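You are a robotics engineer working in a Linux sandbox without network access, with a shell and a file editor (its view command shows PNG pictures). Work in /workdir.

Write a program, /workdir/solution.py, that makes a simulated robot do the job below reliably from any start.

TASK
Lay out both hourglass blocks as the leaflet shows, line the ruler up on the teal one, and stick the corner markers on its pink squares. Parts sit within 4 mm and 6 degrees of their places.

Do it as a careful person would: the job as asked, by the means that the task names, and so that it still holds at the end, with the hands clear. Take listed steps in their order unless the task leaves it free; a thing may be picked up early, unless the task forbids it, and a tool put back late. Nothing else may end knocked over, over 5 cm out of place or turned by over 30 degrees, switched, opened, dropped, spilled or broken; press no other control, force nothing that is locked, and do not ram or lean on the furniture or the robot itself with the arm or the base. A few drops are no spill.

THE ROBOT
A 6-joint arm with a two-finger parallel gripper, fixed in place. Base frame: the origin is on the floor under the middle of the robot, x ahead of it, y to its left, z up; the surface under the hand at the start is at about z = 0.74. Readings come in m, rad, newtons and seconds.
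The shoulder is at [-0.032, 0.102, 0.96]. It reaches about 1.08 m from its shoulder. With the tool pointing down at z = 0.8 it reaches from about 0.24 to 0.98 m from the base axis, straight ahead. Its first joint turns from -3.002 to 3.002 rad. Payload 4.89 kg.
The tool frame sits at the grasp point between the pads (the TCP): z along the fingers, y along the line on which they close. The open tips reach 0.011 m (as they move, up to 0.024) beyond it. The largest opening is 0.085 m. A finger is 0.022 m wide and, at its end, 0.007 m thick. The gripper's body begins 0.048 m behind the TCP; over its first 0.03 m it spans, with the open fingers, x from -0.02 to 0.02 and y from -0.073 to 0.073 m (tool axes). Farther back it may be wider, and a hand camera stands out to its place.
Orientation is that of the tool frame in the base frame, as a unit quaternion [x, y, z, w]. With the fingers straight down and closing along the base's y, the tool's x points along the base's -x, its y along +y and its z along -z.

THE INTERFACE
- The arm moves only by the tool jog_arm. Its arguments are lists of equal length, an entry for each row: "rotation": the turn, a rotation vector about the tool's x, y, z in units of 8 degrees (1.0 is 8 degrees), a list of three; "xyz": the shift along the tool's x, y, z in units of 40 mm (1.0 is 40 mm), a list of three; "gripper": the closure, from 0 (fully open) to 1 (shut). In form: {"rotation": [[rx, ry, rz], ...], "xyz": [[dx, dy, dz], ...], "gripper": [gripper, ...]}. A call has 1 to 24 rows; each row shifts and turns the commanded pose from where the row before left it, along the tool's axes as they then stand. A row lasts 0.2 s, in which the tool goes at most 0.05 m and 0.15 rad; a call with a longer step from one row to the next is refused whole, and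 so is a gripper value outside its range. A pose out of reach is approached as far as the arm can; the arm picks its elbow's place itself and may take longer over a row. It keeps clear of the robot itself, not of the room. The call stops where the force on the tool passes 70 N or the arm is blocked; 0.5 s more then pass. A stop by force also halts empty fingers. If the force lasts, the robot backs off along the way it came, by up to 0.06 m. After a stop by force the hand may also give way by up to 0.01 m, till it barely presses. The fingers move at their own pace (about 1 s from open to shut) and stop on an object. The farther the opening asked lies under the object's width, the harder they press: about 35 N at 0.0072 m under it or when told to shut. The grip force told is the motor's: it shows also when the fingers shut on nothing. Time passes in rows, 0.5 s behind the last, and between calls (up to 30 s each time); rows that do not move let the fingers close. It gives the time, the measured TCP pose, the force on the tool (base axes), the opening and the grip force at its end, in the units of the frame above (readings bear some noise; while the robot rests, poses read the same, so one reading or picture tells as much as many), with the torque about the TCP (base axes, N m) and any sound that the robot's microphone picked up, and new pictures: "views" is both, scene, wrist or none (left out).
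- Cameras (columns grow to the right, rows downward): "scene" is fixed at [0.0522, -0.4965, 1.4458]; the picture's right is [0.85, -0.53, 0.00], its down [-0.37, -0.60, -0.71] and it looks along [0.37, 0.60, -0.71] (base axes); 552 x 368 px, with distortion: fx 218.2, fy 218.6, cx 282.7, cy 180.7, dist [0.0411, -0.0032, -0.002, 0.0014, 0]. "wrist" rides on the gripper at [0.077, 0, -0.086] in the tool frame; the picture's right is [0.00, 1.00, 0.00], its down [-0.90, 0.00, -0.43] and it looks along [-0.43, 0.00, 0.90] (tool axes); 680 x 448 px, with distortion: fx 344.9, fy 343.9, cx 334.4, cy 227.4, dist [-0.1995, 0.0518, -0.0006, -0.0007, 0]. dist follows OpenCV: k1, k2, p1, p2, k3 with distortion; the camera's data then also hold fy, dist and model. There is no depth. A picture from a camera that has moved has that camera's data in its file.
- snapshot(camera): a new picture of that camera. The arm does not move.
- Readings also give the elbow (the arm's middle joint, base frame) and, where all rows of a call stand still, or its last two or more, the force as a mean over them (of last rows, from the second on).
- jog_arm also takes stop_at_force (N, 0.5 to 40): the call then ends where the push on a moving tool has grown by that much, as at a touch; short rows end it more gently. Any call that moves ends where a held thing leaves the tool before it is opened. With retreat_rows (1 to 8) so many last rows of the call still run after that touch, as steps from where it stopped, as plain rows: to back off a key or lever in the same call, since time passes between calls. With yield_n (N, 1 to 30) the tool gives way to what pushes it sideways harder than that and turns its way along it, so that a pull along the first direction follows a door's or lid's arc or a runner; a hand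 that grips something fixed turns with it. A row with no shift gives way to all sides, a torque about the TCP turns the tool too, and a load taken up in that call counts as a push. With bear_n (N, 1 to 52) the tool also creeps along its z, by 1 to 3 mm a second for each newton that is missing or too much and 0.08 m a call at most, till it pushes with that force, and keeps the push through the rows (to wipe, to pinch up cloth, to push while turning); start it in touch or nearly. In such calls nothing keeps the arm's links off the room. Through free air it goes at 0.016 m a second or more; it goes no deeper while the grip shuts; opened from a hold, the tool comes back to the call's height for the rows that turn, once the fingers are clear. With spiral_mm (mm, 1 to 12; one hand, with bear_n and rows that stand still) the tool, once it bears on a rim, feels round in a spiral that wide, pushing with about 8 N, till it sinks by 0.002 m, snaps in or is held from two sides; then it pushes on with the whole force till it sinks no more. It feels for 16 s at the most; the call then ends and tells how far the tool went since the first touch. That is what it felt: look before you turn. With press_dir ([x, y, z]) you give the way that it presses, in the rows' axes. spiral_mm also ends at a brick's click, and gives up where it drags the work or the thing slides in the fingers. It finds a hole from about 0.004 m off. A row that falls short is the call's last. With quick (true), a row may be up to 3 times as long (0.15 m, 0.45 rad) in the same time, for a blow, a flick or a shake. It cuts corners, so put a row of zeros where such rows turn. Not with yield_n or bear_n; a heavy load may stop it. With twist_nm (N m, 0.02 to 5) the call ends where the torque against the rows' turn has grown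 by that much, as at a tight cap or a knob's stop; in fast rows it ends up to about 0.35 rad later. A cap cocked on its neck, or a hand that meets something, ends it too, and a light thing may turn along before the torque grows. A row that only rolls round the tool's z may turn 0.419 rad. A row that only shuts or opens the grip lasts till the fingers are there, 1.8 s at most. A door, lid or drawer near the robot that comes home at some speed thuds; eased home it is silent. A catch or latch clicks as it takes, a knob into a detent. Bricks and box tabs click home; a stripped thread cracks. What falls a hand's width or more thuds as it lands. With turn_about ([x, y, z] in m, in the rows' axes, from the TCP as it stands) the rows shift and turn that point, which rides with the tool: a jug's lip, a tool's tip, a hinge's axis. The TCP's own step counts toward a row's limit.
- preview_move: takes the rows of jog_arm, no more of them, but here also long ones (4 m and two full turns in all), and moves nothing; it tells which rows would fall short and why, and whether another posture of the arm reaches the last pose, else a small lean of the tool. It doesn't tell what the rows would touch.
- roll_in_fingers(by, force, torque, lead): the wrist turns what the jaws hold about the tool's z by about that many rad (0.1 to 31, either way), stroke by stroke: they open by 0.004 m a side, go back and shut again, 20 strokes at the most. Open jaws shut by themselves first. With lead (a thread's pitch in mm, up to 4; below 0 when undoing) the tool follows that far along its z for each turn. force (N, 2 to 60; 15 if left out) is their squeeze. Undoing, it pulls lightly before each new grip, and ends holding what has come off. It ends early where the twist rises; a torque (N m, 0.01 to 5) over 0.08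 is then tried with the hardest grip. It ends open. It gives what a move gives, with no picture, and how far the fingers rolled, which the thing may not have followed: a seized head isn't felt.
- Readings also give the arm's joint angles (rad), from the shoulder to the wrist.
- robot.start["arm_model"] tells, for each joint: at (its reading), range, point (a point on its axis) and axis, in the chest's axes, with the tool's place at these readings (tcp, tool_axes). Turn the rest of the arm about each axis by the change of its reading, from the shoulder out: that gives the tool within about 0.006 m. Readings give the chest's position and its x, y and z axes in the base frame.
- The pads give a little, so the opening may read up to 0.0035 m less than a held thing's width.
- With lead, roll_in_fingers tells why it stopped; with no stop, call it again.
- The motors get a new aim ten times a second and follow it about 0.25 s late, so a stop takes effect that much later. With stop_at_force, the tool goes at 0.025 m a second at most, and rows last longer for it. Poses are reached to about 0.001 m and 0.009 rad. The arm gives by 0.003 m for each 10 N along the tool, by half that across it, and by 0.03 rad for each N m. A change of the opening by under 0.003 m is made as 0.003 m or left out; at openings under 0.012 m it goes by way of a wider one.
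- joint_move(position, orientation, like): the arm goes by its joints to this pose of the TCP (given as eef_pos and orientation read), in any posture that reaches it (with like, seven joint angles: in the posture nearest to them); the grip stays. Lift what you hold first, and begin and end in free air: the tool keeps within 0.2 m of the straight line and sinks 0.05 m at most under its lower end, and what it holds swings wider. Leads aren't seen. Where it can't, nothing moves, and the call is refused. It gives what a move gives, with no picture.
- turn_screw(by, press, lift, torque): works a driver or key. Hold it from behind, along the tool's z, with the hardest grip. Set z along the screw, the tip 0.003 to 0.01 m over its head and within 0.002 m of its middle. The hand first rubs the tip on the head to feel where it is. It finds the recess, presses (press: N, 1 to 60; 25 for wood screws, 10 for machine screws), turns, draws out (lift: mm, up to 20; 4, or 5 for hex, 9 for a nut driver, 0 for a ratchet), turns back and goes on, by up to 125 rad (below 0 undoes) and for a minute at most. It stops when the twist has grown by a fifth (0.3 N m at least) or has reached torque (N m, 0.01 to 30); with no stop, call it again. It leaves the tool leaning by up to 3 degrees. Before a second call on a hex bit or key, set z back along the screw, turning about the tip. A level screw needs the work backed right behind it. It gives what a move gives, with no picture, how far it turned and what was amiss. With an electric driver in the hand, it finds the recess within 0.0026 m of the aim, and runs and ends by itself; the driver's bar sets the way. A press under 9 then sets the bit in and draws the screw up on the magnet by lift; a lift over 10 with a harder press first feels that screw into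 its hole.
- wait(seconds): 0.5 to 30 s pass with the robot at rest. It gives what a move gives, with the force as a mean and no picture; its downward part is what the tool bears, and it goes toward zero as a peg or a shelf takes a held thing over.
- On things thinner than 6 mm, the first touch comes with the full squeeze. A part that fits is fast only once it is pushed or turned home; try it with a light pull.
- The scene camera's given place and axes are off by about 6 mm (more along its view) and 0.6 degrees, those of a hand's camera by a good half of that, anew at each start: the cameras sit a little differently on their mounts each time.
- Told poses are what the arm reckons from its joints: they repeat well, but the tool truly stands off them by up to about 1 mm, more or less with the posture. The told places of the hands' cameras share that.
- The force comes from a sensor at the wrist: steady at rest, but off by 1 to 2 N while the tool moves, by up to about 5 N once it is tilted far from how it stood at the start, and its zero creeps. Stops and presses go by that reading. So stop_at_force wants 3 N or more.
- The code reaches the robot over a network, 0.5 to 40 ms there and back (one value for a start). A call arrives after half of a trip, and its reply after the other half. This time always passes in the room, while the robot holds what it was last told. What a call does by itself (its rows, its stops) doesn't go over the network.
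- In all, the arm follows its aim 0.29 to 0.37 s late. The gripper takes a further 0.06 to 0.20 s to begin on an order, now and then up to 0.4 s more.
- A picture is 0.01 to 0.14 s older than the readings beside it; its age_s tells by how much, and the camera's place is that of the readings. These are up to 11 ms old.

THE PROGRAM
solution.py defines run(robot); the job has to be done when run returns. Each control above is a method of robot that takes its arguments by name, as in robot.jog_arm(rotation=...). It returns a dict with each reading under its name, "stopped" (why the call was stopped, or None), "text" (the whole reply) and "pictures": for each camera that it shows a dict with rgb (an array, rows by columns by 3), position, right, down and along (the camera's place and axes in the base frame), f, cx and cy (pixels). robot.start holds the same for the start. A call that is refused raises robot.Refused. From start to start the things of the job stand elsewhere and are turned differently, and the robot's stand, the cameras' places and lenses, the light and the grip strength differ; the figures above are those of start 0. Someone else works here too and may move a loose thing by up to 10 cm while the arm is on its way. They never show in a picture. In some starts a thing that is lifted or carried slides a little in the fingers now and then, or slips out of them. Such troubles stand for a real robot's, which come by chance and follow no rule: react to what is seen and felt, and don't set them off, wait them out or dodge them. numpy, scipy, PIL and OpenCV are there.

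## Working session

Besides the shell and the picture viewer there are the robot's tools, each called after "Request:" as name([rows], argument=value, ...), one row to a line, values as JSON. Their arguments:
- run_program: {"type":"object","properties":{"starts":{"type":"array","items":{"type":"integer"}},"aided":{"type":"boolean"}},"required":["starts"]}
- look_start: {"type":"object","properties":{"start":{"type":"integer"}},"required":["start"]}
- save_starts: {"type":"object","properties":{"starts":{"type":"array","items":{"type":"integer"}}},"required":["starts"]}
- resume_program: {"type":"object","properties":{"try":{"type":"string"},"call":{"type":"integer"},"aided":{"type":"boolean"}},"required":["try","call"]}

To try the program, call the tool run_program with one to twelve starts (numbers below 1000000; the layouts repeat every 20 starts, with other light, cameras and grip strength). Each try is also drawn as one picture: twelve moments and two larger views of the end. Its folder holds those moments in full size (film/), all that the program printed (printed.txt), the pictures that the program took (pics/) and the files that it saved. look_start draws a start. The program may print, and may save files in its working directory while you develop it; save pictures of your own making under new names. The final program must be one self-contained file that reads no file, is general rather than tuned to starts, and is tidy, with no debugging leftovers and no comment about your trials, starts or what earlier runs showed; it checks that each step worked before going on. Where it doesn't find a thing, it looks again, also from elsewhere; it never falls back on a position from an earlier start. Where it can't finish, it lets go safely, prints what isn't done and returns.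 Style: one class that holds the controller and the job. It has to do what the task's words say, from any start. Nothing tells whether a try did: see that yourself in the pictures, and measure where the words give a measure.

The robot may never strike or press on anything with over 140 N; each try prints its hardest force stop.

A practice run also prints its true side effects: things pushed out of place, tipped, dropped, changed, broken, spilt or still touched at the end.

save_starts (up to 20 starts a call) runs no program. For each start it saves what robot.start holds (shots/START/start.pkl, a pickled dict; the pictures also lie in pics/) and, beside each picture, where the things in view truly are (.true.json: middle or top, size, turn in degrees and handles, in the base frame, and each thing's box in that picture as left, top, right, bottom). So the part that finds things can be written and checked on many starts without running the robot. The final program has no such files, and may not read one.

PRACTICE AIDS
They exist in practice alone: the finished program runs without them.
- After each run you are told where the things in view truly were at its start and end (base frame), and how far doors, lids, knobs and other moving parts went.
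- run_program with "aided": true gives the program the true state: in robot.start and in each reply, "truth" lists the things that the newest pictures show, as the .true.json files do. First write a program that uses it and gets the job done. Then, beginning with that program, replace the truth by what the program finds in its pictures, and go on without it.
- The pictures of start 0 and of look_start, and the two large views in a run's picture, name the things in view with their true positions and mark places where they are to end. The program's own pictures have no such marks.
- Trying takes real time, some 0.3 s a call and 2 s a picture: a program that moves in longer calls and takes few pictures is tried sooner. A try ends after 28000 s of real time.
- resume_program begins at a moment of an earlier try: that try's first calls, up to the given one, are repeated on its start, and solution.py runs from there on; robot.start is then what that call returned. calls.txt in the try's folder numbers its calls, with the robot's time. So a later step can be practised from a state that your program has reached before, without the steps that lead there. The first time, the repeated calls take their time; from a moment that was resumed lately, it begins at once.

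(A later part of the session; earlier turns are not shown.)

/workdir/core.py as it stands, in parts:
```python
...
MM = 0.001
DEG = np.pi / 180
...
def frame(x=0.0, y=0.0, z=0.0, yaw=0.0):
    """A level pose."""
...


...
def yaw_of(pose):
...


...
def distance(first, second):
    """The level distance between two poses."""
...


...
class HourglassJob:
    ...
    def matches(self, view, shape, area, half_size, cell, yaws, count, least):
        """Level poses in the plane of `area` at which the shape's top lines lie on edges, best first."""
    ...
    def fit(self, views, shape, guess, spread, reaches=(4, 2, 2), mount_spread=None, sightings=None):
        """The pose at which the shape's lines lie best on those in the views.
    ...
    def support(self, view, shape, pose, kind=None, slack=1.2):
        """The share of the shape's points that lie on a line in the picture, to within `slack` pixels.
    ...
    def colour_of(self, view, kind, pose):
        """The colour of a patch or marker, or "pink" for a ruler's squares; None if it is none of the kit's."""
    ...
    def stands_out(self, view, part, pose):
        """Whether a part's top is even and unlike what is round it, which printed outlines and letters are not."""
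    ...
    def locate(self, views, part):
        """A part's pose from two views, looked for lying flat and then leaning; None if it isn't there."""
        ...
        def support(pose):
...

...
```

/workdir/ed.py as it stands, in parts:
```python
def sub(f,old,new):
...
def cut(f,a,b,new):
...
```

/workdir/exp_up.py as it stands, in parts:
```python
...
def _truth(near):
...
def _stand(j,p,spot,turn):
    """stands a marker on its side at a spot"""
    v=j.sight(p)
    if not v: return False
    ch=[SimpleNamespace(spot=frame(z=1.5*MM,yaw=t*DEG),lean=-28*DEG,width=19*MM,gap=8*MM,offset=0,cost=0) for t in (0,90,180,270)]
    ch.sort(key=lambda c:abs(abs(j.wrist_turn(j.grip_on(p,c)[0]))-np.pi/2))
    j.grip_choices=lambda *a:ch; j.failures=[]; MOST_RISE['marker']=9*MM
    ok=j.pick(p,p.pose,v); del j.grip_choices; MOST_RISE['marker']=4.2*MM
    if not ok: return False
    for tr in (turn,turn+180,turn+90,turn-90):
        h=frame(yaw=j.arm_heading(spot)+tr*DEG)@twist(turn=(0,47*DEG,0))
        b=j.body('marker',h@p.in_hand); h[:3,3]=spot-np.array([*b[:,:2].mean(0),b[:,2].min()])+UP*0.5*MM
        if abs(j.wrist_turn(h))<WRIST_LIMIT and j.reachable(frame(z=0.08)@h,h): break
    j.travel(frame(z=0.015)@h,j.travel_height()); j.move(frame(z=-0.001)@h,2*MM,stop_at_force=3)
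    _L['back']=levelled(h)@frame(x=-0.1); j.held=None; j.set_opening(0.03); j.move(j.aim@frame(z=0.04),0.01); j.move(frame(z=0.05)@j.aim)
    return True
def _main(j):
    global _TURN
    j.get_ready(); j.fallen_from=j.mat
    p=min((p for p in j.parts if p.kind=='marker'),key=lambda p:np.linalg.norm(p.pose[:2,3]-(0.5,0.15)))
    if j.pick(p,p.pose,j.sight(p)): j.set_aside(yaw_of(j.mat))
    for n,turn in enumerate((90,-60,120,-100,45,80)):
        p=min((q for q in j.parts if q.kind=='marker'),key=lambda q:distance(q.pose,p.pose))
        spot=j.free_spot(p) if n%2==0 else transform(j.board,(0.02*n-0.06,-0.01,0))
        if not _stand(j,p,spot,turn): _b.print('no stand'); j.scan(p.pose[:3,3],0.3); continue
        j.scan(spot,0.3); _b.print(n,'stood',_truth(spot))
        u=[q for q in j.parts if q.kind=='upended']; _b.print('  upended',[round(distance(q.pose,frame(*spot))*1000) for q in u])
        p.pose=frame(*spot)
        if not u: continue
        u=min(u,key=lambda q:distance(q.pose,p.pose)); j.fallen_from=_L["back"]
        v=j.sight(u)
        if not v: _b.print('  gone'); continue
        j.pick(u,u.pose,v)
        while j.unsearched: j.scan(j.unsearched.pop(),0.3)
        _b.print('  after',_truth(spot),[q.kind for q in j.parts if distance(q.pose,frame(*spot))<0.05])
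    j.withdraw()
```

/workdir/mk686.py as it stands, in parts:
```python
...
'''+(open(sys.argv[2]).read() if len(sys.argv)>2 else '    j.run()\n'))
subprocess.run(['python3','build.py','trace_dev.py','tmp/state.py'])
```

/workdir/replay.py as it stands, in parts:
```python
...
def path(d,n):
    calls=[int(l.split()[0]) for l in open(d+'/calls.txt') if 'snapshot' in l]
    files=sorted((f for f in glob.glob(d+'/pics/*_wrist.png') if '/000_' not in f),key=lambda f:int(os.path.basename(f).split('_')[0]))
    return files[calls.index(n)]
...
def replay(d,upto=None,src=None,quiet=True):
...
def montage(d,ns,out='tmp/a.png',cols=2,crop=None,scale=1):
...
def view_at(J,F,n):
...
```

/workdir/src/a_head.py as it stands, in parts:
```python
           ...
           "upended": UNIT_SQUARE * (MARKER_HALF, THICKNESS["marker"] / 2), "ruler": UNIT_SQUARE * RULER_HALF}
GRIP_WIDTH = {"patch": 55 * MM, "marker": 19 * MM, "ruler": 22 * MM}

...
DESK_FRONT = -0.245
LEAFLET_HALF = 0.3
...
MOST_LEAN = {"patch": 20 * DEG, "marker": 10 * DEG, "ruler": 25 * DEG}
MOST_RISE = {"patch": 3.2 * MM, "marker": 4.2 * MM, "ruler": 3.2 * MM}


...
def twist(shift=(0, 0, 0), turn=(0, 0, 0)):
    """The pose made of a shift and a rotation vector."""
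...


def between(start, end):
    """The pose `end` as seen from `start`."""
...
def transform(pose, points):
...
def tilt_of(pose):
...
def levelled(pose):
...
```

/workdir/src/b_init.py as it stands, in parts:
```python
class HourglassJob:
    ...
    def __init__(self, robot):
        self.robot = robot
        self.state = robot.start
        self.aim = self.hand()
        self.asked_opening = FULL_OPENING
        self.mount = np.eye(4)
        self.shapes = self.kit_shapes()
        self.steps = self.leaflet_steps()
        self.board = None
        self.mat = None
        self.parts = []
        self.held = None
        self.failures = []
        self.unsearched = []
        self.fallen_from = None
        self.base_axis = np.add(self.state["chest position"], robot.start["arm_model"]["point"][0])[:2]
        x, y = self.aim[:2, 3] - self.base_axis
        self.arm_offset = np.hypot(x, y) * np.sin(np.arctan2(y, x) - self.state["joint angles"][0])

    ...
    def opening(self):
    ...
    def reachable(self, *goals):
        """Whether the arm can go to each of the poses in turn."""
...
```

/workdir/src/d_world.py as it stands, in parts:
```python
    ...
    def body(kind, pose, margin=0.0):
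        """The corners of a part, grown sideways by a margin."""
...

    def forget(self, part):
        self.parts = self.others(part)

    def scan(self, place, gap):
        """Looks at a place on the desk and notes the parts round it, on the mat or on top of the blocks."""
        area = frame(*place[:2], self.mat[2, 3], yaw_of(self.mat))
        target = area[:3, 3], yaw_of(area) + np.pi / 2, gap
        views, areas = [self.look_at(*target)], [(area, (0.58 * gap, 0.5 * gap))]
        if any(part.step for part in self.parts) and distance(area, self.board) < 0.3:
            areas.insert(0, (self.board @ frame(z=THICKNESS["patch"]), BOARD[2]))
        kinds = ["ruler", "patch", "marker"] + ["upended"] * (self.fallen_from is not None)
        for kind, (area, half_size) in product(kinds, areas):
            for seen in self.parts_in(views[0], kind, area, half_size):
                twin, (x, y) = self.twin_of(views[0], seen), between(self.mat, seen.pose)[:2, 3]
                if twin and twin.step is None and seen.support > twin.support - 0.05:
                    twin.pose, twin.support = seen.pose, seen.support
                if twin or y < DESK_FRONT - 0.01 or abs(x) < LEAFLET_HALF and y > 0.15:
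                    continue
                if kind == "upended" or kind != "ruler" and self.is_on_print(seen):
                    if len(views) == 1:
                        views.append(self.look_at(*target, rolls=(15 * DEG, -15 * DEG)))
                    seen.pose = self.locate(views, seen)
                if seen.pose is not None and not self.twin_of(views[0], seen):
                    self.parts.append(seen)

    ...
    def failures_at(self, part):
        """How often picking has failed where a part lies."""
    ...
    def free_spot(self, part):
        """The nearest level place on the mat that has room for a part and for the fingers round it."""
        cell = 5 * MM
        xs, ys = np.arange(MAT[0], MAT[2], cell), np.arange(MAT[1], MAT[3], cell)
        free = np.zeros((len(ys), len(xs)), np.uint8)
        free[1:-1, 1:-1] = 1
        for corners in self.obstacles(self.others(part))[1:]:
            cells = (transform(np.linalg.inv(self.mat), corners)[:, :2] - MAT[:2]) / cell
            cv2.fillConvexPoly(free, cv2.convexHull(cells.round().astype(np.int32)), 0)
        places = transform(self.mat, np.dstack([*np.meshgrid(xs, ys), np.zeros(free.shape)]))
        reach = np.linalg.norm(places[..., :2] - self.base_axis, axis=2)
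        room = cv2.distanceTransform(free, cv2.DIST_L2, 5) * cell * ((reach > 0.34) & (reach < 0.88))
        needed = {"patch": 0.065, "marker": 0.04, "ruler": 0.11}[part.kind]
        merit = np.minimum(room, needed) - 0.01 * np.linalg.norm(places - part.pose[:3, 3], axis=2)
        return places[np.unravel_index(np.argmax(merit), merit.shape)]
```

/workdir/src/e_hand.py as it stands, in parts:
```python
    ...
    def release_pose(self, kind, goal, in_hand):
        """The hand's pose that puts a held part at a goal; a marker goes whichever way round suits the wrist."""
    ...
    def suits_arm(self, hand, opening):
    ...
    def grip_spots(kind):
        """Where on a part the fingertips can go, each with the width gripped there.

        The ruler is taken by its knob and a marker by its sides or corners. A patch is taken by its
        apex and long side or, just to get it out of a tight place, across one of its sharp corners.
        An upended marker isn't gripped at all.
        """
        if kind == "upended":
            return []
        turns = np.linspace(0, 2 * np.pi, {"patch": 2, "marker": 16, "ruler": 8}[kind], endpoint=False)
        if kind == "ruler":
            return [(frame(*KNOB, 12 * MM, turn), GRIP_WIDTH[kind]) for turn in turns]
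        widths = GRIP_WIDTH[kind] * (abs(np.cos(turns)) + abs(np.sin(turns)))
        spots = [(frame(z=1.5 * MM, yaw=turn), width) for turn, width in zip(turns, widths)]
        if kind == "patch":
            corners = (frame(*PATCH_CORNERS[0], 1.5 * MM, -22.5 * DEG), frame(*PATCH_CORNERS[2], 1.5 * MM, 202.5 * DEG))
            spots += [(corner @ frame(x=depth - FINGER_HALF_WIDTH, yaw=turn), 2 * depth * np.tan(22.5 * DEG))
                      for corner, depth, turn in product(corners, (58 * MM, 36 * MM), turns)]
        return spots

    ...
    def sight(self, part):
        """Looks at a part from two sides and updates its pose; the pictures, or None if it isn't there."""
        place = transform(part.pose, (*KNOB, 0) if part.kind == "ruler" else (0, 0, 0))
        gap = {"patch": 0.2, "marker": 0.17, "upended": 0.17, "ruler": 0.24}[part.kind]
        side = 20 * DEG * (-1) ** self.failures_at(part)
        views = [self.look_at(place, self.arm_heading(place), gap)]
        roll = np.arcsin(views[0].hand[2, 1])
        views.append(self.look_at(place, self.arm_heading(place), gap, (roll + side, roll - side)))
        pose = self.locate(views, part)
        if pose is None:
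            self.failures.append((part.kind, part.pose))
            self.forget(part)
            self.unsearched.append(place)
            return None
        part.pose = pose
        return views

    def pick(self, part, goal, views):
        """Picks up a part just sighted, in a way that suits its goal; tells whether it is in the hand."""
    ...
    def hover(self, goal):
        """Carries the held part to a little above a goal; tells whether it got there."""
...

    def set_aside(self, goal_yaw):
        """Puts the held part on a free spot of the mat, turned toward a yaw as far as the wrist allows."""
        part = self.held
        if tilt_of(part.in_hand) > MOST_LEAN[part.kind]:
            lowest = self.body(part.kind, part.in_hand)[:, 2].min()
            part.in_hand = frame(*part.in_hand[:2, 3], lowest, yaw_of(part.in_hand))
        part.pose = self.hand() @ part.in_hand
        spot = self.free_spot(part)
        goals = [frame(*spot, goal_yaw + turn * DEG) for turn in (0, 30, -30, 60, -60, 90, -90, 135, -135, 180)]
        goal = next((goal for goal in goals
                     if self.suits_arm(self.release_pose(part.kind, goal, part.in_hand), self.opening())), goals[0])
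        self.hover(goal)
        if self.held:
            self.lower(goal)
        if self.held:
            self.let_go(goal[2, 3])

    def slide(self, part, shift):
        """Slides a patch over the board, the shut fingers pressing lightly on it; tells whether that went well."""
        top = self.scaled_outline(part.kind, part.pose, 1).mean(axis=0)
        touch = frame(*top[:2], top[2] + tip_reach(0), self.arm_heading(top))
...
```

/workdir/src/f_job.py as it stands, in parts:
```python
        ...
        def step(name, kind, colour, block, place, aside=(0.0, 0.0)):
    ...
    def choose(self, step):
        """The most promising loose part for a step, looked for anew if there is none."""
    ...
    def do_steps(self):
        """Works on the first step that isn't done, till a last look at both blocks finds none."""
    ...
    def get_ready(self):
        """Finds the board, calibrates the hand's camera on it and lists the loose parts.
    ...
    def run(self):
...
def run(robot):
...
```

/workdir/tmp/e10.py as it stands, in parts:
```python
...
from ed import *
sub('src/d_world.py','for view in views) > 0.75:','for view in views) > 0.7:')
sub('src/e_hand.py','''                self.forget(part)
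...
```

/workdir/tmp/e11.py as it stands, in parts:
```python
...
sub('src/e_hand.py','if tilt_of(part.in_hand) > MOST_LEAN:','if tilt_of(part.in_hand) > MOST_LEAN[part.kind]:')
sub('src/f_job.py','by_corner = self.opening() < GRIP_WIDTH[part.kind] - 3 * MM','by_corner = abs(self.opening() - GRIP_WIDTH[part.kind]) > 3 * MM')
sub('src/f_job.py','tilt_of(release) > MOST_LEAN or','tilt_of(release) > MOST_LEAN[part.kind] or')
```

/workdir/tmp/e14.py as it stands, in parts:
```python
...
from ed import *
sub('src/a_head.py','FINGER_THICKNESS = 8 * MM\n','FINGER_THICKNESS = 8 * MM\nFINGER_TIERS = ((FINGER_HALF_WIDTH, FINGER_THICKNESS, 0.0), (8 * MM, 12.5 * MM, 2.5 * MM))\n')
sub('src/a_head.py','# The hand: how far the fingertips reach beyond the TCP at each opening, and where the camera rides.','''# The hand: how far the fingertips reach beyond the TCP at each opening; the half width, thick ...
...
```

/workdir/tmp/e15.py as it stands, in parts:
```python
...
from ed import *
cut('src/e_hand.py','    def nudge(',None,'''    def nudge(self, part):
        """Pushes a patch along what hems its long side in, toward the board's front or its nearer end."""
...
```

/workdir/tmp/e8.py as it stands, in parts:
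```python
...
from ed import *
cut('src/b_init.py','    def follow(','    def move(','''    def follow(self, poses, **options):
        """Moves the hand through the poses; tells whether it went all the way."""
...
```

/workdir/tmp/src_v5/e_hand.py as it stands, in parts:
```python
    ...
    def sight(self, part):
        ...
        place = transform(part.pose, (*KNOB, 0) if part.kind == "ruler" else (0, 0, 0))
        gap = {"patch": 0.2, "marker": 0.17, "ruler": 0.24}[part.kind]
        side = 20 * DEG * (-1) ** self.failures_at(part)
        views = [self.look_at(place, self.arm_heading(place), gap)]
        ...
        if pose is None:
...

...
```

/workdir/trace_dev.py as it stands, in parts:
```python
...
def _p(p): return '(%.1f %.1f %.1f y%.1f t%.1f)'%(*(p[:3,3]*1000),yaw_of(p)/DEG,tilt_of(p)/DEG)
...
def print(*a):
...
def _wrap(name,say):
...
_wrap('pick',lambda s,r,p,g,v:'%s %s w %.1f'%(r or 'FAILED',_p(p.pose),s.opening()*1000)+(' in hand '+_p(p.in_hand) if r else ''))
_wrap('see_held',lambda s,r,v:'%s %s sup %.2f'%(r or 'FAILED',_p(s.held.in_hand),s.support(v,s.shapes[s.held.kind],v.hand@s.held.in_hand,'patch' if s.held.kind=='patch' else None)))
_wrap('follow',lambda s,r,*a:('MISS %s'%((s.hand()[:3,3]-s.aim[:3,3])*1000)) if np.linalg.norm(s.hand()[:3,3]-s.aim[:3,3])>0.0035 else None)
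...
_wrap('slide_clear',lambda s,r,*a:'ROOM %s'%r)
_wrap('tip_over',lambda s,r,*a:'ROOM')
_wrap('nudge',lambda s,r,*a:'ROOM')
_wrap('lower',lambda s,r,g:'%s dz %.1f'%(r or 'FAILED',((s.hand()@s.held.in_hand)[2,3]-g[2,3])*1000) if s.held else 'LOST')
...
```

Request:
run_program(starts=[0,6,9,15], aided=true)

```text
start 0: the program ran to its end; ended at 351 s after 289 calls; force stops 0; side effects: none; picture: runs/034_start0/film.png
truly, at the start (base frame, m): gridded layout board middle [0.573, 0.322, 0.756], turned -45.0 degrees; white triangle patch middle [0.43, 0.494, 0.752], turned 45.0 degrees; navy triangle patch middle [0.169, 0.478, 0.752], turned 117.0 degrees; white triangle patch middle [0.731, -0.08, 0.752], turned 57.0 degrees; navy triangle patch middle [0.395, 0.21, 0.752], turned -69.0 degrees; teal triangle patch middle [0.364, 0.56, 0.752], turned 45.0 degrees; white triangle patch middle [0.653, 0.038, 0.752], turned -152.0 degrees; teal triangle patch middle [0.31, 0.36, 0.752], turned 104.0 degrees; white triangle patch middle [0.506, 0.134, 0.752], turned -108.0 degrees; knobbed square ruler middle [0.834, 0.111, 0.761], turned 76.0 degrees; white corner marker middle [0.35, 0.462, 0.752], turned 117.0 degrees; white corner marker middle [0.377, 0.658, 0.752], turned -144.0 degrees; white corner marker middle [0.28, 0.632, 0.749], turned -45.0 degrees; brown project board middle [0.535, 0.283, 0.744], turned -45.0 degrees; hourglass blocks leaflet middle [0.735, 0.512, 0.873], turned -45.0 degrees
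truly, at the end (base frame, m): gridded layout board middle [0.573, 0.322, 0.756], turned -45.0 degrees; white triangle patch middle [0.43, 0.494, 0.752], turned 45.0 degrees; navy triangle patch middle [0.169, 0.478, 0.752], turned 117.0 degrees; white triangle patch middle [0.731, -0.08, 0.752], turned 57.0 degrees; navy triangle patch middle [0.395, 0.21, 0.752], turned -69.0 degrees; teal triangle patch middle [0.364, 0.56, 0.752], turned 45.0 degrees; white triangle patch middle [0.653, 0.038, 0.752], turned -152.0 degrees; teal triangle patch middle [0.31, 0.36, 0.752], turned 104.0 degrees; white triangle patch middle [0.506, 0.134, 0.752], turned -108.0 degrees; knobbed square ruler middle [0.834, 0.111, 0.761], turned 76.0 degrees; white corner marker middle [0.595, 0.277, 0.764], turned 94.0 degrees; white corner marker middle [0.377, 0.658, 0.752], turned -144.0 degrees; white corner marker middle [0.28, 0.632, 0.749], turned -45.0 degrees; brown project board middle [0.535, 0.283, 0.744], turned -45.0 degrees; hourglass blocks leaflet middle [0.735, 0.512, 0.873], turned -45.0 degrees
0 stood ([0.338, 0.451, 0.757], -58.0, 90)
  upended [3]
  after ([0.347, 0.441, 0.752], -46.0, 0) ['marker']
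1 stood ([0.541, 0.34, 0.769], -133.0, 90)
  upended [3]
  after ([0.53, 0.349, 0.764], -38.0, 0) ['marker']
2 stood ([0.455, 0.257, 0.757], 13.0, 90)
  upended [3]
  after ([0.465, 0.247, 0.752], 136.0, 0) ['marker']
3 stood ([0.574, 0.291, 0.764], -57.0, 180)
  upended []
4 stood ([0.497, 0.218, 0.757], 53.0, 90)
  upended [5]
  after ([0.489, 0.207, 0.752], 55.0, 180) ['marker']
5 stood ([0.594, 0.29, 0.769], -133.0, 90)
  upended [4]
  after ([0.595, 0.277, 0.764], 94.0, 180) ['marker']

start 6: the program ran to its end; ended at 378 s after 301 calls; force stops 0; side effects: none; picture: runs/034_start6/film.png
truly, at the start (base frame, m): gridded layout board middle [0.573, 0.18, 0.756], turned -45.0 degrees; white triangle patch middle [0.43, 0.352, 0.752], turned 45.0 degrees; navy triangle patch middle [0.231, 0.459, 0.749], turned -140.0 degrees; white triangle patch middle [0.765, -0.166, 0.752], turned -43.0 degrees; navy triangle patch middle [0.43, 0.112, 0.752], turned -50.0 degrees; teal triangle patch middle [0.364, 0.418, 0.752], turned 45.0 degrees; white triangle patch middle [0.635, -0.079, 0.752], turned -135.0 degrees; teal triangle patch middle [0.29, 0.155, 0.75], turned 14.0 degrees; white triangle patch middle [0.523, -0.038, 0.752], turned 90.0 degrees; knobbed square ruler middle [0.846, 0.002, 0.761], turned 136.0 degrees; white corner marker middle [0.351, 0.536, 0.752], turned 124.0 degrees; white corner marker middle [0.166, 0.376, 0.749], turned 134.0 degrees; white corner marker middle [0.238, 0.225, 0.752], turned -52.0 degrees; brown project board middle [0.535, 0.141, 0.744], turned -45.0 degrees
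truly, at the end (base frame, m): gridded layout board middle [0.573, 0.18, 0.756], turned -45.0 degrees; white triangle patch middle [0.43, 0.352, 0.752], turned 45.0 degrees; navy triangle patch middle [0.231, 0.459, 0.749], turned -140.0 degrees; white triangle patch middle [0.765, -0.166, 0.752], turned -43.0 degrees; navy triangle patch middle [0.43, 0.112, 0.752], turned -50.0 degrees; teal triangle patch middle [0.364, 0.418, 0.752], turned 45.0 degrees; white triangle patch middle [0.635, -0.079, 0.752], turned -135.0 degrees; teal triangle patch middle [0.29, 0.155, 0.75], turned 14.0 degrees; white triangle patch middle [0.523, -0.038, 0.752], turned 90.0 degrees; knobbed square ruler middle [0.846, 0.002, 0.761], turned 136.0 degrees; white corner marker middle [0.565, 0.172, 0.773], turned 48.0 degrees; white corner marker middle [0.594, 0.129, 0.769], turned 172.0 degrees; white corner marker middle [0.163, 0.409, 0.749], turned 49.0 degrees; brown project board middle [0.535, 0.141, 0.744], turned -45.0 degrees; hourglass blocks leaflet middle [0.718, 0.36, 0.873], turned -49.0 degrees
0 stood ([0.265, 0.274, 0.757], 103.0, 90)
  upended [4]
  after ([0.274, 0.259, 0.752], 119.0, 0) ['marker']
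1 stood ([0.541, 0.199, 0.769], 45.0, 90)
  upended [411, 4]
  after ([0.529, 0.214, 0.769], 47.0, 90) ['upended']
2 stood ([0.257, 0.398, 0.757], -16.0, 90)
  upended [96, 325, 4]
  after ([0.27, 0.395, 0.752], 166.0, 0) ['marker']
3 stood ([0.567, 0.171, 0.773], 45.0, 90)
  upended [449, 56]
  after ([0.567, 0.171, 0.773], 45.0, 90) []
4 stood ([0.2, 0.348, 0.757], 56.0, 90)
  upended [46, 3, 74]
  after ([0.2, 0.331, 0.752], 91.0, 0) ['upended', 'marker']
5 stood ([0.597, 0.148, 0.769], 172.0, 90)
  upended [487, 505, 4]
  after ([0.594, 0.129, 0.769], 172.0, 90) ['upended']

start 9: the program ran to its end; ended at 393 s after 308 calls; force stops 0; side effects: none; picture: runs/034_start9/film.png
truly, at the start (base frame, m): gridded layout board middle [0.529, 0.156, 0.756], turned -45.0 degrees; white triangle patch middle [0.387, 0.329, 0.752], turned 45.0 degrees; navy triangle patch middle [0.179, 0.305, 0.752], turned 102.0 degrees; white triangle patch middle [0.689, -0.237, 0.752], turned -129.0 degrees; navy triangle patch middle [0.347, 0.126, 0.752], turned 125.0 degrees; teal triangle patch middle [0.321, 0.395, 0.752], turned 45.0 degrees; white triangle patch middle [0.606, -0.126, 0.752], turned 48.0 degrees; teal triangle patch middle [0.264, 0.214, 0.752], turned 65.0 degrees; white triangle patch middle [0.431, -0.049, 0.752], turned 17.0 degrees; knobbed square ruler middle [0.742, -0.042, 0.761], turned -45.0 degrees; white corner marker middle [0.278, 0.475, 0.752], turned -116.0 degrees; white corner marker middle [0.343, 0.494, 0.75], turned -72.0 degrees; white corner marker middle [0.186, 0.465, 0.744], turned -115.0 degrees; brown project board middle [0.49, 0.117, 0.744], turned -45.0 degrees
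truly, at the end (base frame, m): gridded layout board middle [0.529, 0.156, 0.756], turned -45.0 degrees; white triangle patch middle [0.387, 0.329, 0.752], turned 45.0 degrees; navy triangle patch middle [0.179, 0.305, 0.752], turned 102.0 degrees; navy triangle patch middle [0.347, 0.126, 0.752], turned 125.0 degrees; teal triangle patch middle [0.321, 0.395, 0.752], turned 45.0 degrees; white triangle patch middle [0.606, -0.126, 0.752], turned 48.0 degrees; teal triangle patch middle [0.264, 0.214, 0.752], turned 65.0 degrees; white triangle patch middle [0.431, -0.049, 0.752], turned 17.0 degrees; knobbed square ruler middle [0.742, -0.042, 0.761], turned -45.0 degrees; white corner marker middle [0.549, 0.11, 0.764], turned -101.0 degrees; white corner marker middle [0.343, 0.494, 0.75], turned -72.0 degrees; white corner marker middle [0.186, 0.465, 0.744], turned -115.0 degrees; brown project board middle [0.49, 0.117, 0.744], turned -45.0 degrees; hourglass blocks leaflet middle [0.76, 0.268, 0.873], turned -45.0 degrees
0 stood ([0.216, 0.385, 0.757], -132.0, 90)
  upended [3]
  after ([0.226, 0.376, 0.752], -131.0, 0) ['marker']
1 stood ([0.496, 0.173, 0.769], -146.0, 90)
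  upended [5]
  after ([0.489, 0.183, 0.764], -146.0, 0) ['marker']
2 stood ([0.403, 0.098, 0.757], 24.0, 90)
  upended [3]
  after ([0.409, 0.085, 0.752], 24.0, 0) ['marker']
3 stood ([0.525, 0.139, 0.773], -11.0, 101)
  upended [7]
  after ([0.536, 0.146, 0.767], -46.0, 15) ['marker']
4 stood ([0.447, 0.058, 0.757], 38.0, 90)
  upended [4]
  after ([0.435, 0.05, 0.752], 33.0, 0) ['marker']
5 stood ([0.551, 0.123, 0.769], 47.0, 90)
  upended [4]
  after ([0.549, 0.11, 0.764], -101.0, 0) ['marker']

start 15: the program ran to its end; ended at 351 s after 279 calls; force stops 0; side effects: none; picture: runs/034_start15/film.png
truly, at the start (base frame, m): gridded layout board middle [0.624, 0.341, 0.756], turned -44.0 degrees; white triangle patch middle [0.478, 0.512, 0.752], turned 46.0 degrees; navy triangle patch middle [0.29, 0.538, 0.752], turned 134.0 degrees; white triangle patch middle [0.739, -0.029, 0.752], turned 144.0 degrees; navy triangle patch middle [0.492, 0.231, 0.752], turned 52.0 degrees; teal triangle patch middle [0.362, 0.63, 0.752], turned -22.0 degrees; white triangle patch middle [0.776, 0.172, 0.752], turned -130.0 degrees; teal triangle patch middle [0.334, 0.385, 0.752], turned -112.0 degrees; white triangle patch middle [0.603, 0.149, 0.752], turned -58.0 degrees; knobbed square ruler middle [0.931, 0.133, 0.761], turned 131.0 degrees; white corner marker middle [0.436, 0.673, 0.75], turned -16.0 degrees; white corner marker middle [0.479, 0.629, 0.75], turned 74.0 degrees; white corner marker middle [0.195, 0.501, 0.752], turned 124.0 degrees
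truly, at the end (base frame, m): gridded layout board middle [0.624, 0.341, 0.756], turned -44.0 degrees; white triangle patch middle [0.478, 0.512, 0.752], turned 46.0 degrees; navy triangle patch middle [0.29, 0.538, 0.752], turned 134.0 degrees; white triangle patch middle [0.739, -0.029, 0.752], turned 144.0 degrees; navy triangle patch middle [0.492, 0.231, 0.752], turned 52.0 degrees; teal triangle patch middle [0.362, 0.63, 0.752], turned -22.0 degrees; white triangle patch middle [0.776, 0.172, 0.752], turned -130.0 degrees; teal triangle patch middle [0.334, 0.385, 0.752], turned -112.0 degrees; white triangle patch middle [0.603, 0.149, 0.752], turned -58.0 degrees; knobbed square ruler middle [0.931, 0.133, 0.761], turned 131.0 degrees; white corner marker middle [0.436, 0.673, 0.75], turned -16.0 degrees; white corner marker middle [0.646, 0.309, 0.769], turned 6.0 degrees; white corner marker middle [0.586, 0.331, 0.764], turned 138.0 degrees; brown project board middle [0.585, 0.302, 0.744], turned -44.0 degrees; hourglass blocks leaflet middle [0.83, 0.477, 0.873], turned -42.0 degrees
0 stood ([0.231, 0.489, 0.757], -17.0, 90)
  upended [4]
  after ([0.245, 0.478, 0.752], 145.0, 0) ['marker']
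1 stood ([0.589, 0.36, 0.769], 48.0, 90)
  upended [3]
  after ([0.574, 0.371, 0.769], 48.0, 90) []
2 stood ([0.441, 0.594, 0.757], -106.0, 90)
  upended [4]
  after ([0.456, 0.59, 0.752], -106.0, 0) ['marker']
3 stood ([0.627, 0.309, 0.764], -149.0, 180)
  upended [57]
  after ([0.627, 0.309, 0.764], -149.0, 180) ['marker']
4 stood ([0.558, 0.226, 0.757], -35.0, 90)
  upended [5]
  after ([0.549, 0.212, 0.752], -35.0, 180) ['marker']
5 stood ([0.646, 0.309, 0.769], 6.0, 90)
  upended []
```

```bash
cd /workdir; grep -E "scan|sight white up" runs/034_start6/trace.txt | sed -E 's/[wntp]-[pr]\[[^]]*\] ?//g' | cut -c1-170; echo; grep -E "scan|sight white up" runs/034_start15/trace.txt | sed -E 's/[wntp]-[pr]\[[^]]*\] ?//g' | cut -c1-170
```

```text
  93 #73 scan SCAN w-m[-411,93,0] w-m[-426,-152,0] w-u[-284,-153,0]
  97 #79 sight white upended (264.9 274.5 747.0 y29.1 t0.0)
 115 #90 scan SCAN w-m[-411,93,0] w-m[-426,-152,0] w-m[-267,-158,3] w-u[-426,-152,-8]
 146 #115 scan SCAN w-m[-411,93,0] w-m[-426,-152,0] w-u[-426,-152,-8] w-u[-36,-10,12]
 149 #121 sight white upended (541.3 199.9 759.0 y39.0 t0.0)
 166 #132 scan SCAN w-m[-411,93,0] w-m[-426,-152,0] w-u[-426,-152,-8] w-u[-56,-8,12]
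 201 #158 scan SCAN w-m[-426,-152,0] w-u[-426,-152,-8] w-u[-56,-8,12] w-u[-378,-72,0]
 204 #164 sight white upended (256.3 398.7 747.0 y75.6 t0.0)
 218 #172 scan SCAN w-m[-426,-152,0] w-u[-426,-152,-8] w-u[-56,-8,12] w-m[-366,-65,3]
 254 #200 scan SCAN w-m[-426,-152,0] w-u[-426,-152,-8] w-u[-56,-8,12]
 258 #206 sight white upended (528.8 215.0 759.0 y39.3 t0.0)
 272 #214 scan SCAN w-m[-426,-152,0] w-u[-426,-152,-8]
 306 #240 scan SCAN w-u[-426,-152,-8] w-u[-382,-148,0] w-u[-451,-131,-8]
 310 #246 sight white upended (199.6 348.8 747.0 y1.2 t0.0)
 323 #254 scan SCAN w-u[-426,-152,-8] w-u[-450,-132,-1] w-m[-370,-160,4]
 356 #283 scan SCAN w-u[-426,-152,-8] w-u[-450,-132,-1] w-u[40,-6,12]
 360 #289 sight white upended (597.0 148.6 759.0 y-8.4 t0.0)
 376 #300 scan SCAN w-u[-426,-152,-8] w-u[-450,-132,-1] w-u[0,-12,16]

  91 #74 scan SCAN w-m[-366,102,1] w-m[-305,101,1] w-u[-383,-172,0]
  95 #80 sight white upended (230.5 488.4 747.9 y54.7 t0.0)
 110 #88 scan SCAN w-m[-366,102,1] w-m[-305,101,1] w-m[-366,-169,5]
 143 #114 scan SCAN w-m[-366,102,1] w-m[-305,101,1] w-u[-37,-11,12]
 146 #120 sight white upended (589.4 359.3 759.9 y52.0 t0.0)
 160 #128 scan SCAN w-m[-366,102,1] w-m[-305,101,1]
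 200 #158 scan SCAN w-m[-366,104,4] w-u[-308,52,0]
 204 #164 sight white upended (440.9 594.1 747.9 y73.6 t0.0)
 218 #172 scan SCAN w-m[-366,104,4] w-m[-294,58,6]
 251 #198 scan SCAN w-m[-366,104,4] w-m[25,-22,12] w-u[-57,-13,12]
 255 #204 sight white upended (573.4 371.2 759.9 y52.1 t0.0)
 269 #212 scan SCAN w-m[-366,104,4] w-m[25,-22,12]
 302 #239 scan SCAN w-m[-366,104,4] w-u[34,-126,1]
 306 #245 sight white upended (557.9 226.0 747.9 y-35.0 t0.0)
 319 #253 scan SCAN w-m[-366,104,4] w-m[37,-145,4]
 349 #278 scan SCAN w-m[-366,104,4] w-m[-19,-33,12]
```

```bash
cd /workdir && cat > tmp/dbg_up.py <<'E'
import sys; sys.path.insert(0,'.')
from replay import *
import numpy as np
for d,n,P in (('runs/034_start15',128,(.574,.371)),('runs/034_start15',278,(.646,.309)),('runs/034_start6',200,(.567,.171))):
    J,F,ns=replay(d,n); globals().update({k:v for k,v in ns.items() if not k.startswith('__') and k not in('print','run')})
    snaps=[i+1 for i in range(n) if F.log[i][0]=='snapshot'][-2:]
    V=[view_at(J,F,s) for s in snaps]; print(d,snaps)
    area=frame(*P,J.mat[2,3],yaw_of(J.mat))
    for v in V:
        G=J.matches(v,J.shapes['upended'],area,(0.17,0.15),1.2*MM,np.arange(0,180,10)*DEG,40,0.25)
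        for i,g in enumerate(G):
            if distance(g,area)<0.02:
                pose=J.fit([v],J.shapes['upended'],g,(0.005,0.005,0.004,0.1,0.1,0.1),(6,4,2,2))
                part=SimpleNamespace(kind='upended',colour='white',pose=pose,step=None)
                r=J.locate(V,part)
                print('  rank',i,len(G),_p(g),J.colour_of(v,'upended',g),_p(pose),'sup %.2f'%J.support(v,J.shapes['upended'],pose,'upended'),J.stands_out(v,part,pose),r is not None and _p(r))
    import cv2
    if n==278: montage(d,snaps)
E
python3 tmp/dbg_up.py
```

```text
runs/034_start15 [120, 128]
  rank 0 40 (589.3 364.3 747.9 y45.3 t0.0) white (589.7 360.0 758.1 y51.8 t0.9) sup 1.00 True False
  rank 0 40 (573.1 371.8 747.9 y45.3 t0.0) white (573.5 372.3 752.0 y50.1 t1.9) sup 0.00 True False
  rank 12 40 (579.2 357.5 747.9 y45.3 t0.0) None (578.6 355.4 750.3 y45.7 t1.7) sup 0.29 False False
runs/034_start15 [275, 278]
  rank 0 40 (646.0 309.0 747.9 y5.3 t0.0) white (645.6 309.3 751.5 y6.5 t2.3) sup 0.00 True (645.3 308.7 759.9 y5.3 t0.0)
  rank 0 40 (644.3 312.4 747.9 y5.3 t0.0) white (644.3 310.5 752.5 y5.3 t1.7) sup 1.00 True (645.3 308.7 759.9 y5.3 t0.0)
runs/034_start6 [197, 200]
  rank 1 40 (567.0 172.7 747.0 y-5.2 t0.0) white (567.0 172.8 750.4 y-7.4 t2.2) sup 0.00 True (566.6 171.7 763.0 y-6.1 t0.0)
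  rank 32 40 (579.8 185.4 747.0 y54.8 t0.0) white (579.7 185.4 746.4 y46.3 t3.3) sup 0.00 False False
  rank 0 40 (565.3 176.1 747.0 y-5.2 t0.0) white (565.9 174.7 750.6 y-6.5 t1.1) sup 0.00 True (566.6 171.7 763.0 y-6.1 t0.0)
```

View /workdir/tmp/a.png

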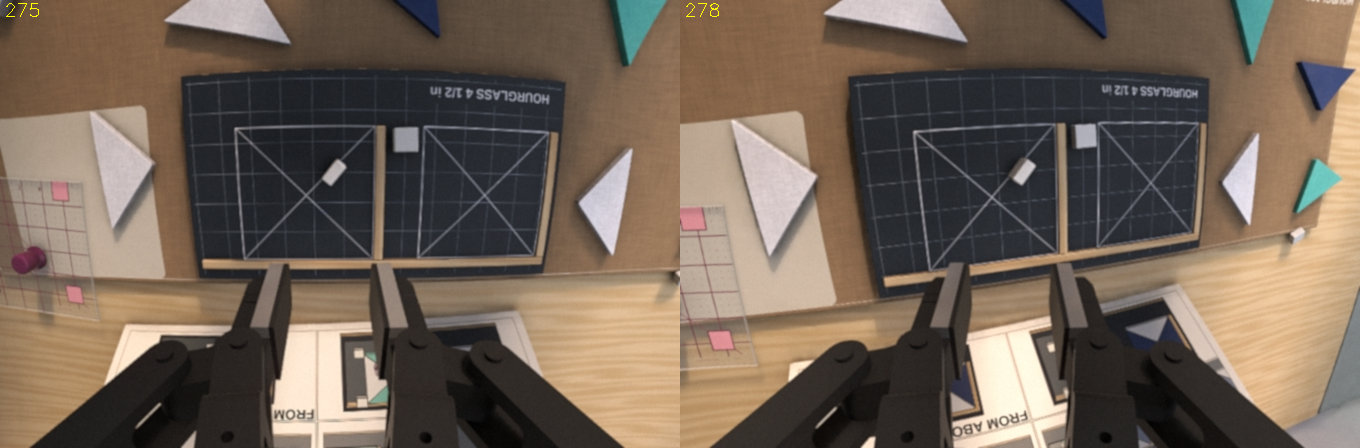

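```bash
cd /workdir && ls tmp/src_v5 && python3 - <<'E'
from ed import sub,cut
import shutil
shutil.copy('tmp/src_v5/e_hand.py','src/e_hand.py')
sub('src/b_init.py','self.fallen_from = None','self.marker_fell = False')
sub('src/d_world.py','''        kinds = ["ruler", "patch", "marker"] + ["upended"] * (self.fallen_from is not None)
        for kind, (area, half_size) in product(kinds, areas):
''','''        for kind, (area, half_size) in product(["ruler", "patch", "marker"] + ["upended"] * self.marker_fell, areas):
''')
sub('src/d_world.py','''                if twin or y < DESK_FRONT - 0.01 or abs(x) < LEAFLET_HALF and y > 0.15:
''','''                if twin or y < DESK_FRONT - 0.01 or abs(x) < LEAFLET_HALF and y > 0.15 or self.is_marker_side(seen):
''')
sub('src/d_world.py','''    def forget(self, part):
''','''    def is_marker_side(self, seen):
        """Whether what looks like an upended marker is the side of a known one that lies or leans there."""
        return seen.kind == "upended" and any(distance(part.pose, seen.pose) < 15 * MM for part in self.parts
                                              if part.kind == "marker" and not self.failures_at(part))

    def forget(self, part):
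''')
sub('src/d_world.py','"marker": 0.04, "ruler": 0.11}','"marker": 0.04, "upended": 0.11, "ruler": 0.11}')
sub('src/a_head.py','GRIP_WIDTH = {"patch": 55 * MM, "marker": 19 * MM, "ruler": 22 * MM}','GRIP_WIDTH = {"patch": 55 * MM, "marker": 19 * MM, "upended": 19 * MM, "ruler": 22 * MM}')
sub('src/a_head.py','''MOST_RISE = {"patch": 3.2 * MM, "marker": 4.2 * MM, "ruler": 3.2 * MM}
''','''MOST_RISE = {"patch": 3.2 * MM, "marker": 4.2 * MM, "upended": 5 * MM, "ruler": 3.2 * MM}

# How far the hand leans when it lets an upended marker go, so that this falls flat.
TIPPING_LEAN = 40 * DEG
''')
sub('src/e_hand.py','''        The ruler is taken by its knob and a marker by its sides or corners. A patch is taken by its
        apex and long side or, just to get it out of a tight place, across one of its sharp corners.
        """
''','''        The ruler is taken by its knob, a marker by its sides or corners, and an upended one by its ends.
        A patch is taken by its apex and long side or, just to get it out of a tight place, across one
        of its sharp corners.
        """
        if kind == "upended":
            return [(frame(z=8 * MM, yaw=turn * DEG), GRIP_WIDTH[kind]) for turn in (90, -90)]
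''')
sub('src/e_hand.py','"marker": 0.17, "ruler": 0.24}','"marker": 0.17, "upended": 0.17, "ruler": 0.24}')
sub('src/e_hand.py','''            self.held = None
            self.unsearched''','''            self.marker_fell |= self.held.kind == "marker"
            self.held = None
            self.unsearched''')
cut('src/e_hand.py','    def set_aside(self','        self.hover(goal)\n        if self.held:','''    def set_aside(self, goal_yaw):
        """Puts the held part on a free spot of the mat, turned toward a yaw as far as the arm allows.

        A part that hangs askew, or an upended one, is put on its lowest edge and falls flat from there.
        """
        part = self.held
        if part.kind == "upended" or tilt_of(part.in_hand) > MOST_LEAN[part.kind]:
            hand = twist(turn=(0, TIPPING_LEAN * (part.kind == "upended"), 0))
            corners = self.body(part.kind, hand @ part.in_hand)
            part.in_hand = between(hand, frame(*(hand @ part.in_hand)[:2, 3], corners[:, 2].min(), yaw_of(part.in_hand)))
        part.pose = self.hand() @ part.in_hand
        spot = self.free_spot(part)

        def suits(goal):
            release = self.release_pose(part.kind, goal, part.in_hand)
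            return self.suits_arm(release, self.opening()) and self.reachable(release)

        goals = [frame(*spot, goal_yaw + turn * DEG) for turn in (0, 30, -30, 60, -60, 90, -90, 135, -135, 180)]
        goal = next(filter(suits, goals), goals[0])
''')
sub('src/f_job.py','''        part = self.held
        for _ in range(4):
''','''        part = self.held
        for _ in range(4 * (part.kind == step.kind)):
''')
sub('trace_dev.py',"_wrap('tip_over',lambda s,r,*a:'ROOM')\n","")
s=open('exp_up.py').read()
s=s[:s.index('def _main')].replace("_L['back']=levelled(h)@frame(x=-0.1); ","")+'''
def _main(j):
    j.get_ready(); steps=j.steps; k=int(abs(j.board[1,3])*1e4)
    B=lambda x,y,z:transform(j.board,(x*MM,y*MM,z*MM))
    spots=[lambda p:j.free_spot(p),lambda p:B(-60,-68,0),lambda p:B(-125,10,8),lambda p:B(-90,45,8),lambda p:B(50,-20,11),lambda p:B(95,45,11),lambda p:B(-20,0,0),lambda p:B(40,15,11)]
    for n in range(3):
        j.steps=steps[:9+n]; j.do_steps(); j.steps=steps
        p=j.choose(steps[9+n])
        if p is None: break
        v=j.sight(p)
        if v and j.pick(p,p.pose,v): j.set_aside(yaw_of(j.mat))
        w=(k+3*n)%len(spots); spot=spots[w](p)
        if not _stand(j,p,spot,(90,-60,120)[n]): _b.print('no stand'); continue
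        j.marker_fell=True; j.failures=[]
        j.scan(spot+(0.03,-0.03,0),0.3); _b.print(n,'spot',w,'#',_L['n'],'stood',_truth(spot),[(q.kind,round(distance(q.pose,frame(*spot))*1000)) for q in j.parts if q.kind=='upended' or distance(q.pose,frame(*spot))<0.02])
    j.get_ready=lambda:True; j.run()
'''
open('exp_up.py','w').write(s)
E
python3 build.py trace_dev.py exp_up.py; diff -r tmp/src_v5 src | grep -v pycache | head -150
```

```text
a_head.py
b_init.py
c_vision.py
d_world.py
e_hand.py
f_job.py
diff -r tmp/src_v5/a_head.py src/a_head.py
7c7,8
< and x away from the camera.
---
> and x away from the camera. A marker that stands on a narrow side after a fall is a part of its own
> kind, "upended", with its long way along x.
40,44c41,45
< THICKNESS = {"patch": 8 * MM, "marker": 9 * MM, "ruler": 3 * MM}
< OUTLINE = {"patch": PATCH_CORNERS,
<            "marker": np.array([(-1, -1), (1, -1), (1, 1), (-1, 1)]) * MARKER_HALF,
<            "ruler": np.array([(-1, -1), (1, -1), (1, 1), (-1, 1)]) * RULER_HALF}
< GRIP_WIDTH = {"patch": 55 * MM, "marker": 19 * MM, "ruler": 22 * MM}
---
> THICKNESS = {"patch": 8 * MM, "marker": 9 * MM, "upended": 2 * MARKER_HALF, "ruler": 3 * MM}
> UNIT_SQUARE = np.array([(-1, -1), (1, -1), (1, 1), (-1, 1)])
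> OUTLINE = {"patch": PATCH_CORNERS, "marker": UNIT_SQUARE * MARKER_HALF,
>            "upended": UNIT_SQUARE * (MARKER_HALF, THICKNESS["marker"] / 2), "ruler": UNIT_SQUARE * RULER_HALF}
> GRIP_WIDTH = {"patch": 55 * MM, "marker": 19 * MM, "upended": 19 * MM, "ruler": 22 * MM}
71c72
< TILTS = {"patch": (8, 16, 24), "marker": (12, 24, 36, 48), "ruler": (6,)}
---
> TILTS = {"patch": (8, 16, 24), "marker": (12, 24, 36, 48), "upended": (12,), "ruler": (6,)}
94c95,98
< MOST_RISE = {"patch": 3.2 * MM, "marker": 4.2 * MM, "ruler": 3.2 * MM}
---
> MOST_RISE = {"patch": 3.2 * MM, "marker": 4.2 * MM, "upended": 5 * MM, "ruler": 3.2 * MM}
> 
> # How far the hand leans when it lets an upended marker go, so that this falls flat.
> TIPPING_LEAN = 40 * DEG
diff -r tmp/src_v5/b_init.py src/b_init.py
17a18
>         self.marker_fell = False
diff -r tmp/src_v5/c_vision.py src/c_vision.py
48,54c48,54
<         def prism(outline, height):
<             return self.ring(outline, height) + self.ring(outline, 0, outside_only=True)
< 
<         return {"rim": self.shape(rim, 6 * MM), "board": self.shape(board, 5 * MM),
<                 "patch": self.shape(prism(PATCH_CORNERS, THICKNESS["patch"]), 2.5 * MM),
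<                 "marker": self.shape(prism(square(MARKER_HALF), THICKNESS["marker"]), 1.2 * MM),
<                 "ruler": self.shape(ruler, 3 * MM)}
---
>         def prism(kind, spacing):
>             top, foot = self.ring(OUTLINE[kind], THICKNESS[kind]), self.ring(OUTLINE[kind], 0, outside_only=True)
>             return self.shape(top + foot, spacing)
> 
>         return {"rim": self.shape(rim, 6 * MM), "board": self.shape(board, 5 * MM), "ruler": self.shape(ruler, 3 * MM),
>                 "patch": prism("patch", 2.5 * MM), "marker": prism("marker", 1.2 * MM),
>                 "upended": prism("upended", 1.2 * MM)}
281c281
<         if kind not in ("patch", "marker"):
---
>         if kind in (None, "ruler"):
327c327,328
<         return np.mean(unlike) > 0.6 and np.percentile(inside, 75) < 0.6 * np.median(outside)
---
>         unevenness = min(0.6 * np.median(outside), 0.12 if part.kind == "upended" else np.inf)
>         return np.mean(unlike) > 0.6 and np.percentile(inside, 75) < unevenness
338c339
<         grain, count = {"patch": (3, 5), "marker": (7.5, 6), "ruler": (1.5, 8)}[kind]
---
>         grain, count = {"patch": (3, 5), "marker": (7.5, 6), "upended": (7.5, 3), "ruler": (1.5, 8)}[kind]
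369a371
>                              "upended": (1.2 * MM, np.arange(0, 180, 10), 0.25),
diff -r tmp/src_v5/d_world.py src/d_world.py
155a156,160
>     def is_marker_side(self, seen):
>         """Whether what looks like an upended marker is the side of a known one that lies or leans there."""
>         return seen.kind == "upended" and any(distance(part.pose, seen.pose) < 15 * MM for part in self.parts
>                                               if part.kind == "marker" and not self.failures_at(part))
> 
166c171
<         for kind, (area, half_size) in product(("ruler", "patch", "marker"), areas):
---
>         for kind, (area, half_size) in product(["ruler", "patch", "marker"] + ["upended"] * self.marker_fell, areas):
171c176
<                 if twin or y < DESK_FRONT - 0.01 or abs(x) < LEAFLET_HALF and y > 0.15:
---
>                 if twin or y < DESK_FRONT - 0.01 or abs(x) < LEAFLET_HALF and y > 0.15 or self.is_marker_side(seen):
173c178
<                 if kind != "ruler" and self.is_on_print(seen):
---
>                 if kind == "upended" or kind != "ruler" and self.is_on_print(seen):
193c198,199
<         return [p for p in self.parts if p.step is None and (p.kind, p.colour) == (step.kind, step.colour)]
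---
>         kinds = ("marker", "upended") if step.kind == "marker" else (step.kind,)
>         return [p for p in self.parts if p.step is None and p.kind in kinds and p.colour == step.colour]
211c217
<         needed = {"patch": 0.065, "marker": 0.04, "ruler": 0.11}[part.kind]
---
>         needed = {"patch": 0.065, "marker": 0.04, "upended": 0.11, "ruler": 0.11}[part.kind]
diff -r tmp/src_v5/e_hand.py src/e_hand.py
30,31c30,32
<         The ruler is taken by its knob and a marker by its sides or corners. A patch is taken by its
<         apex and long side or, just to get it out of a tight place, across one of its sharp corners.
---
>         The ruler is taken by its knob, a marker by its sides or corners, and an upended one by its ends.
>         A patch is taken by its apex and long side or, just to get it out of a tight place, across one
>         of its sharp corners.
32a34,35
>         if kind == "upended":
>             return [(frame(z=8 * MM, yaw=turn * DEG), GRIP_WIDTH[kind]) for turn in (90, -90)]
86c89
<         gap = {"patch": 0.2, "marker": 0.17, "ruler": 0.24}[part.kind]
---
>         gap = {"patch": 0.2, "marker": 0.17, "upended": 0.17, "ruler": 0.24}[part.kind]
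147a151
>             self.marker_fell |= self.held.kind == "marker"
202c206,209
<         """Puts the held part on a free spot of the mat, turned toward a yaw as far as the wrist allows."""
---
>         """Puts the held part on a free spot of the mat, turned toward a yaw as far as the arm allows.
> 
>         A part that hangs askew, or an upended one, is put on its lowest edge and falls flat from there.
>         """
204,206c211,214
<         if tilt_of(part.in_hand) > MOST_LEAN[part.kind]:
<             lowest = self.body(part.kind, part.in_hand)[:, 2].min()
<             part.in_hand = frame(*part.in_hand[:2, 3], lowest, yaw_of(part.in_hand))
---
>         if part.kind == "upended" or tilt_of(part.in_hand) > MOST_LEAN[part.kind]:
>             hand = twist(turn=(0, TIPPING_LEAN * (part.kind == "upended"), 0))
>             corners = self.body(part.kind, hand @ part.in_hand)
>             part.in_hand = between(hand, frame(*(hand @ part.in_hand)[:2, 3], corners[:, 2].min(), yaw_of(part.in_hand)))
208a217,221
> 
>         def suits(goal):
>             release = self.release_pose(part.kind, goal, part.in_hand)
>             return self.suits_arm(release, self.opening()) and self.reachable(release)
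> 
210,211c223
<         goal = next((goal for goal in goals
<                      if self.suits_arm(self.release_pose(part.kind, goal, part.in_hand), self.opening())), goals[0])
---
>         goal = next(filter(suits, goals), goals[0])
diff -r tmp/src_v5/f_job.py src/f_job.py
34c34
<         return (np.linalg.norm(error[:2, 3]) < limits[0] and abs(turn) < limits[1]
---
>         return (part.kind == step.kind and np.linalg.norm(error[:2, 3]) < limits[0] and abs(turn) < limits[1]
85c85
<         for _ in range(4):
---
>         for _ in range(4 * (part.kind == step.kind)):
155,156c155,156
<             self.asked_opening = GRIP_WIDTH[part.kind] + 16 * MM
<             views, near_enough = self.sight(part), SLIDING if part.kind == "patch" else GOOD[part.kind]
---
>             self.asked_opening = GRIP_WIDTH[step.kind] + 16 * MM
```

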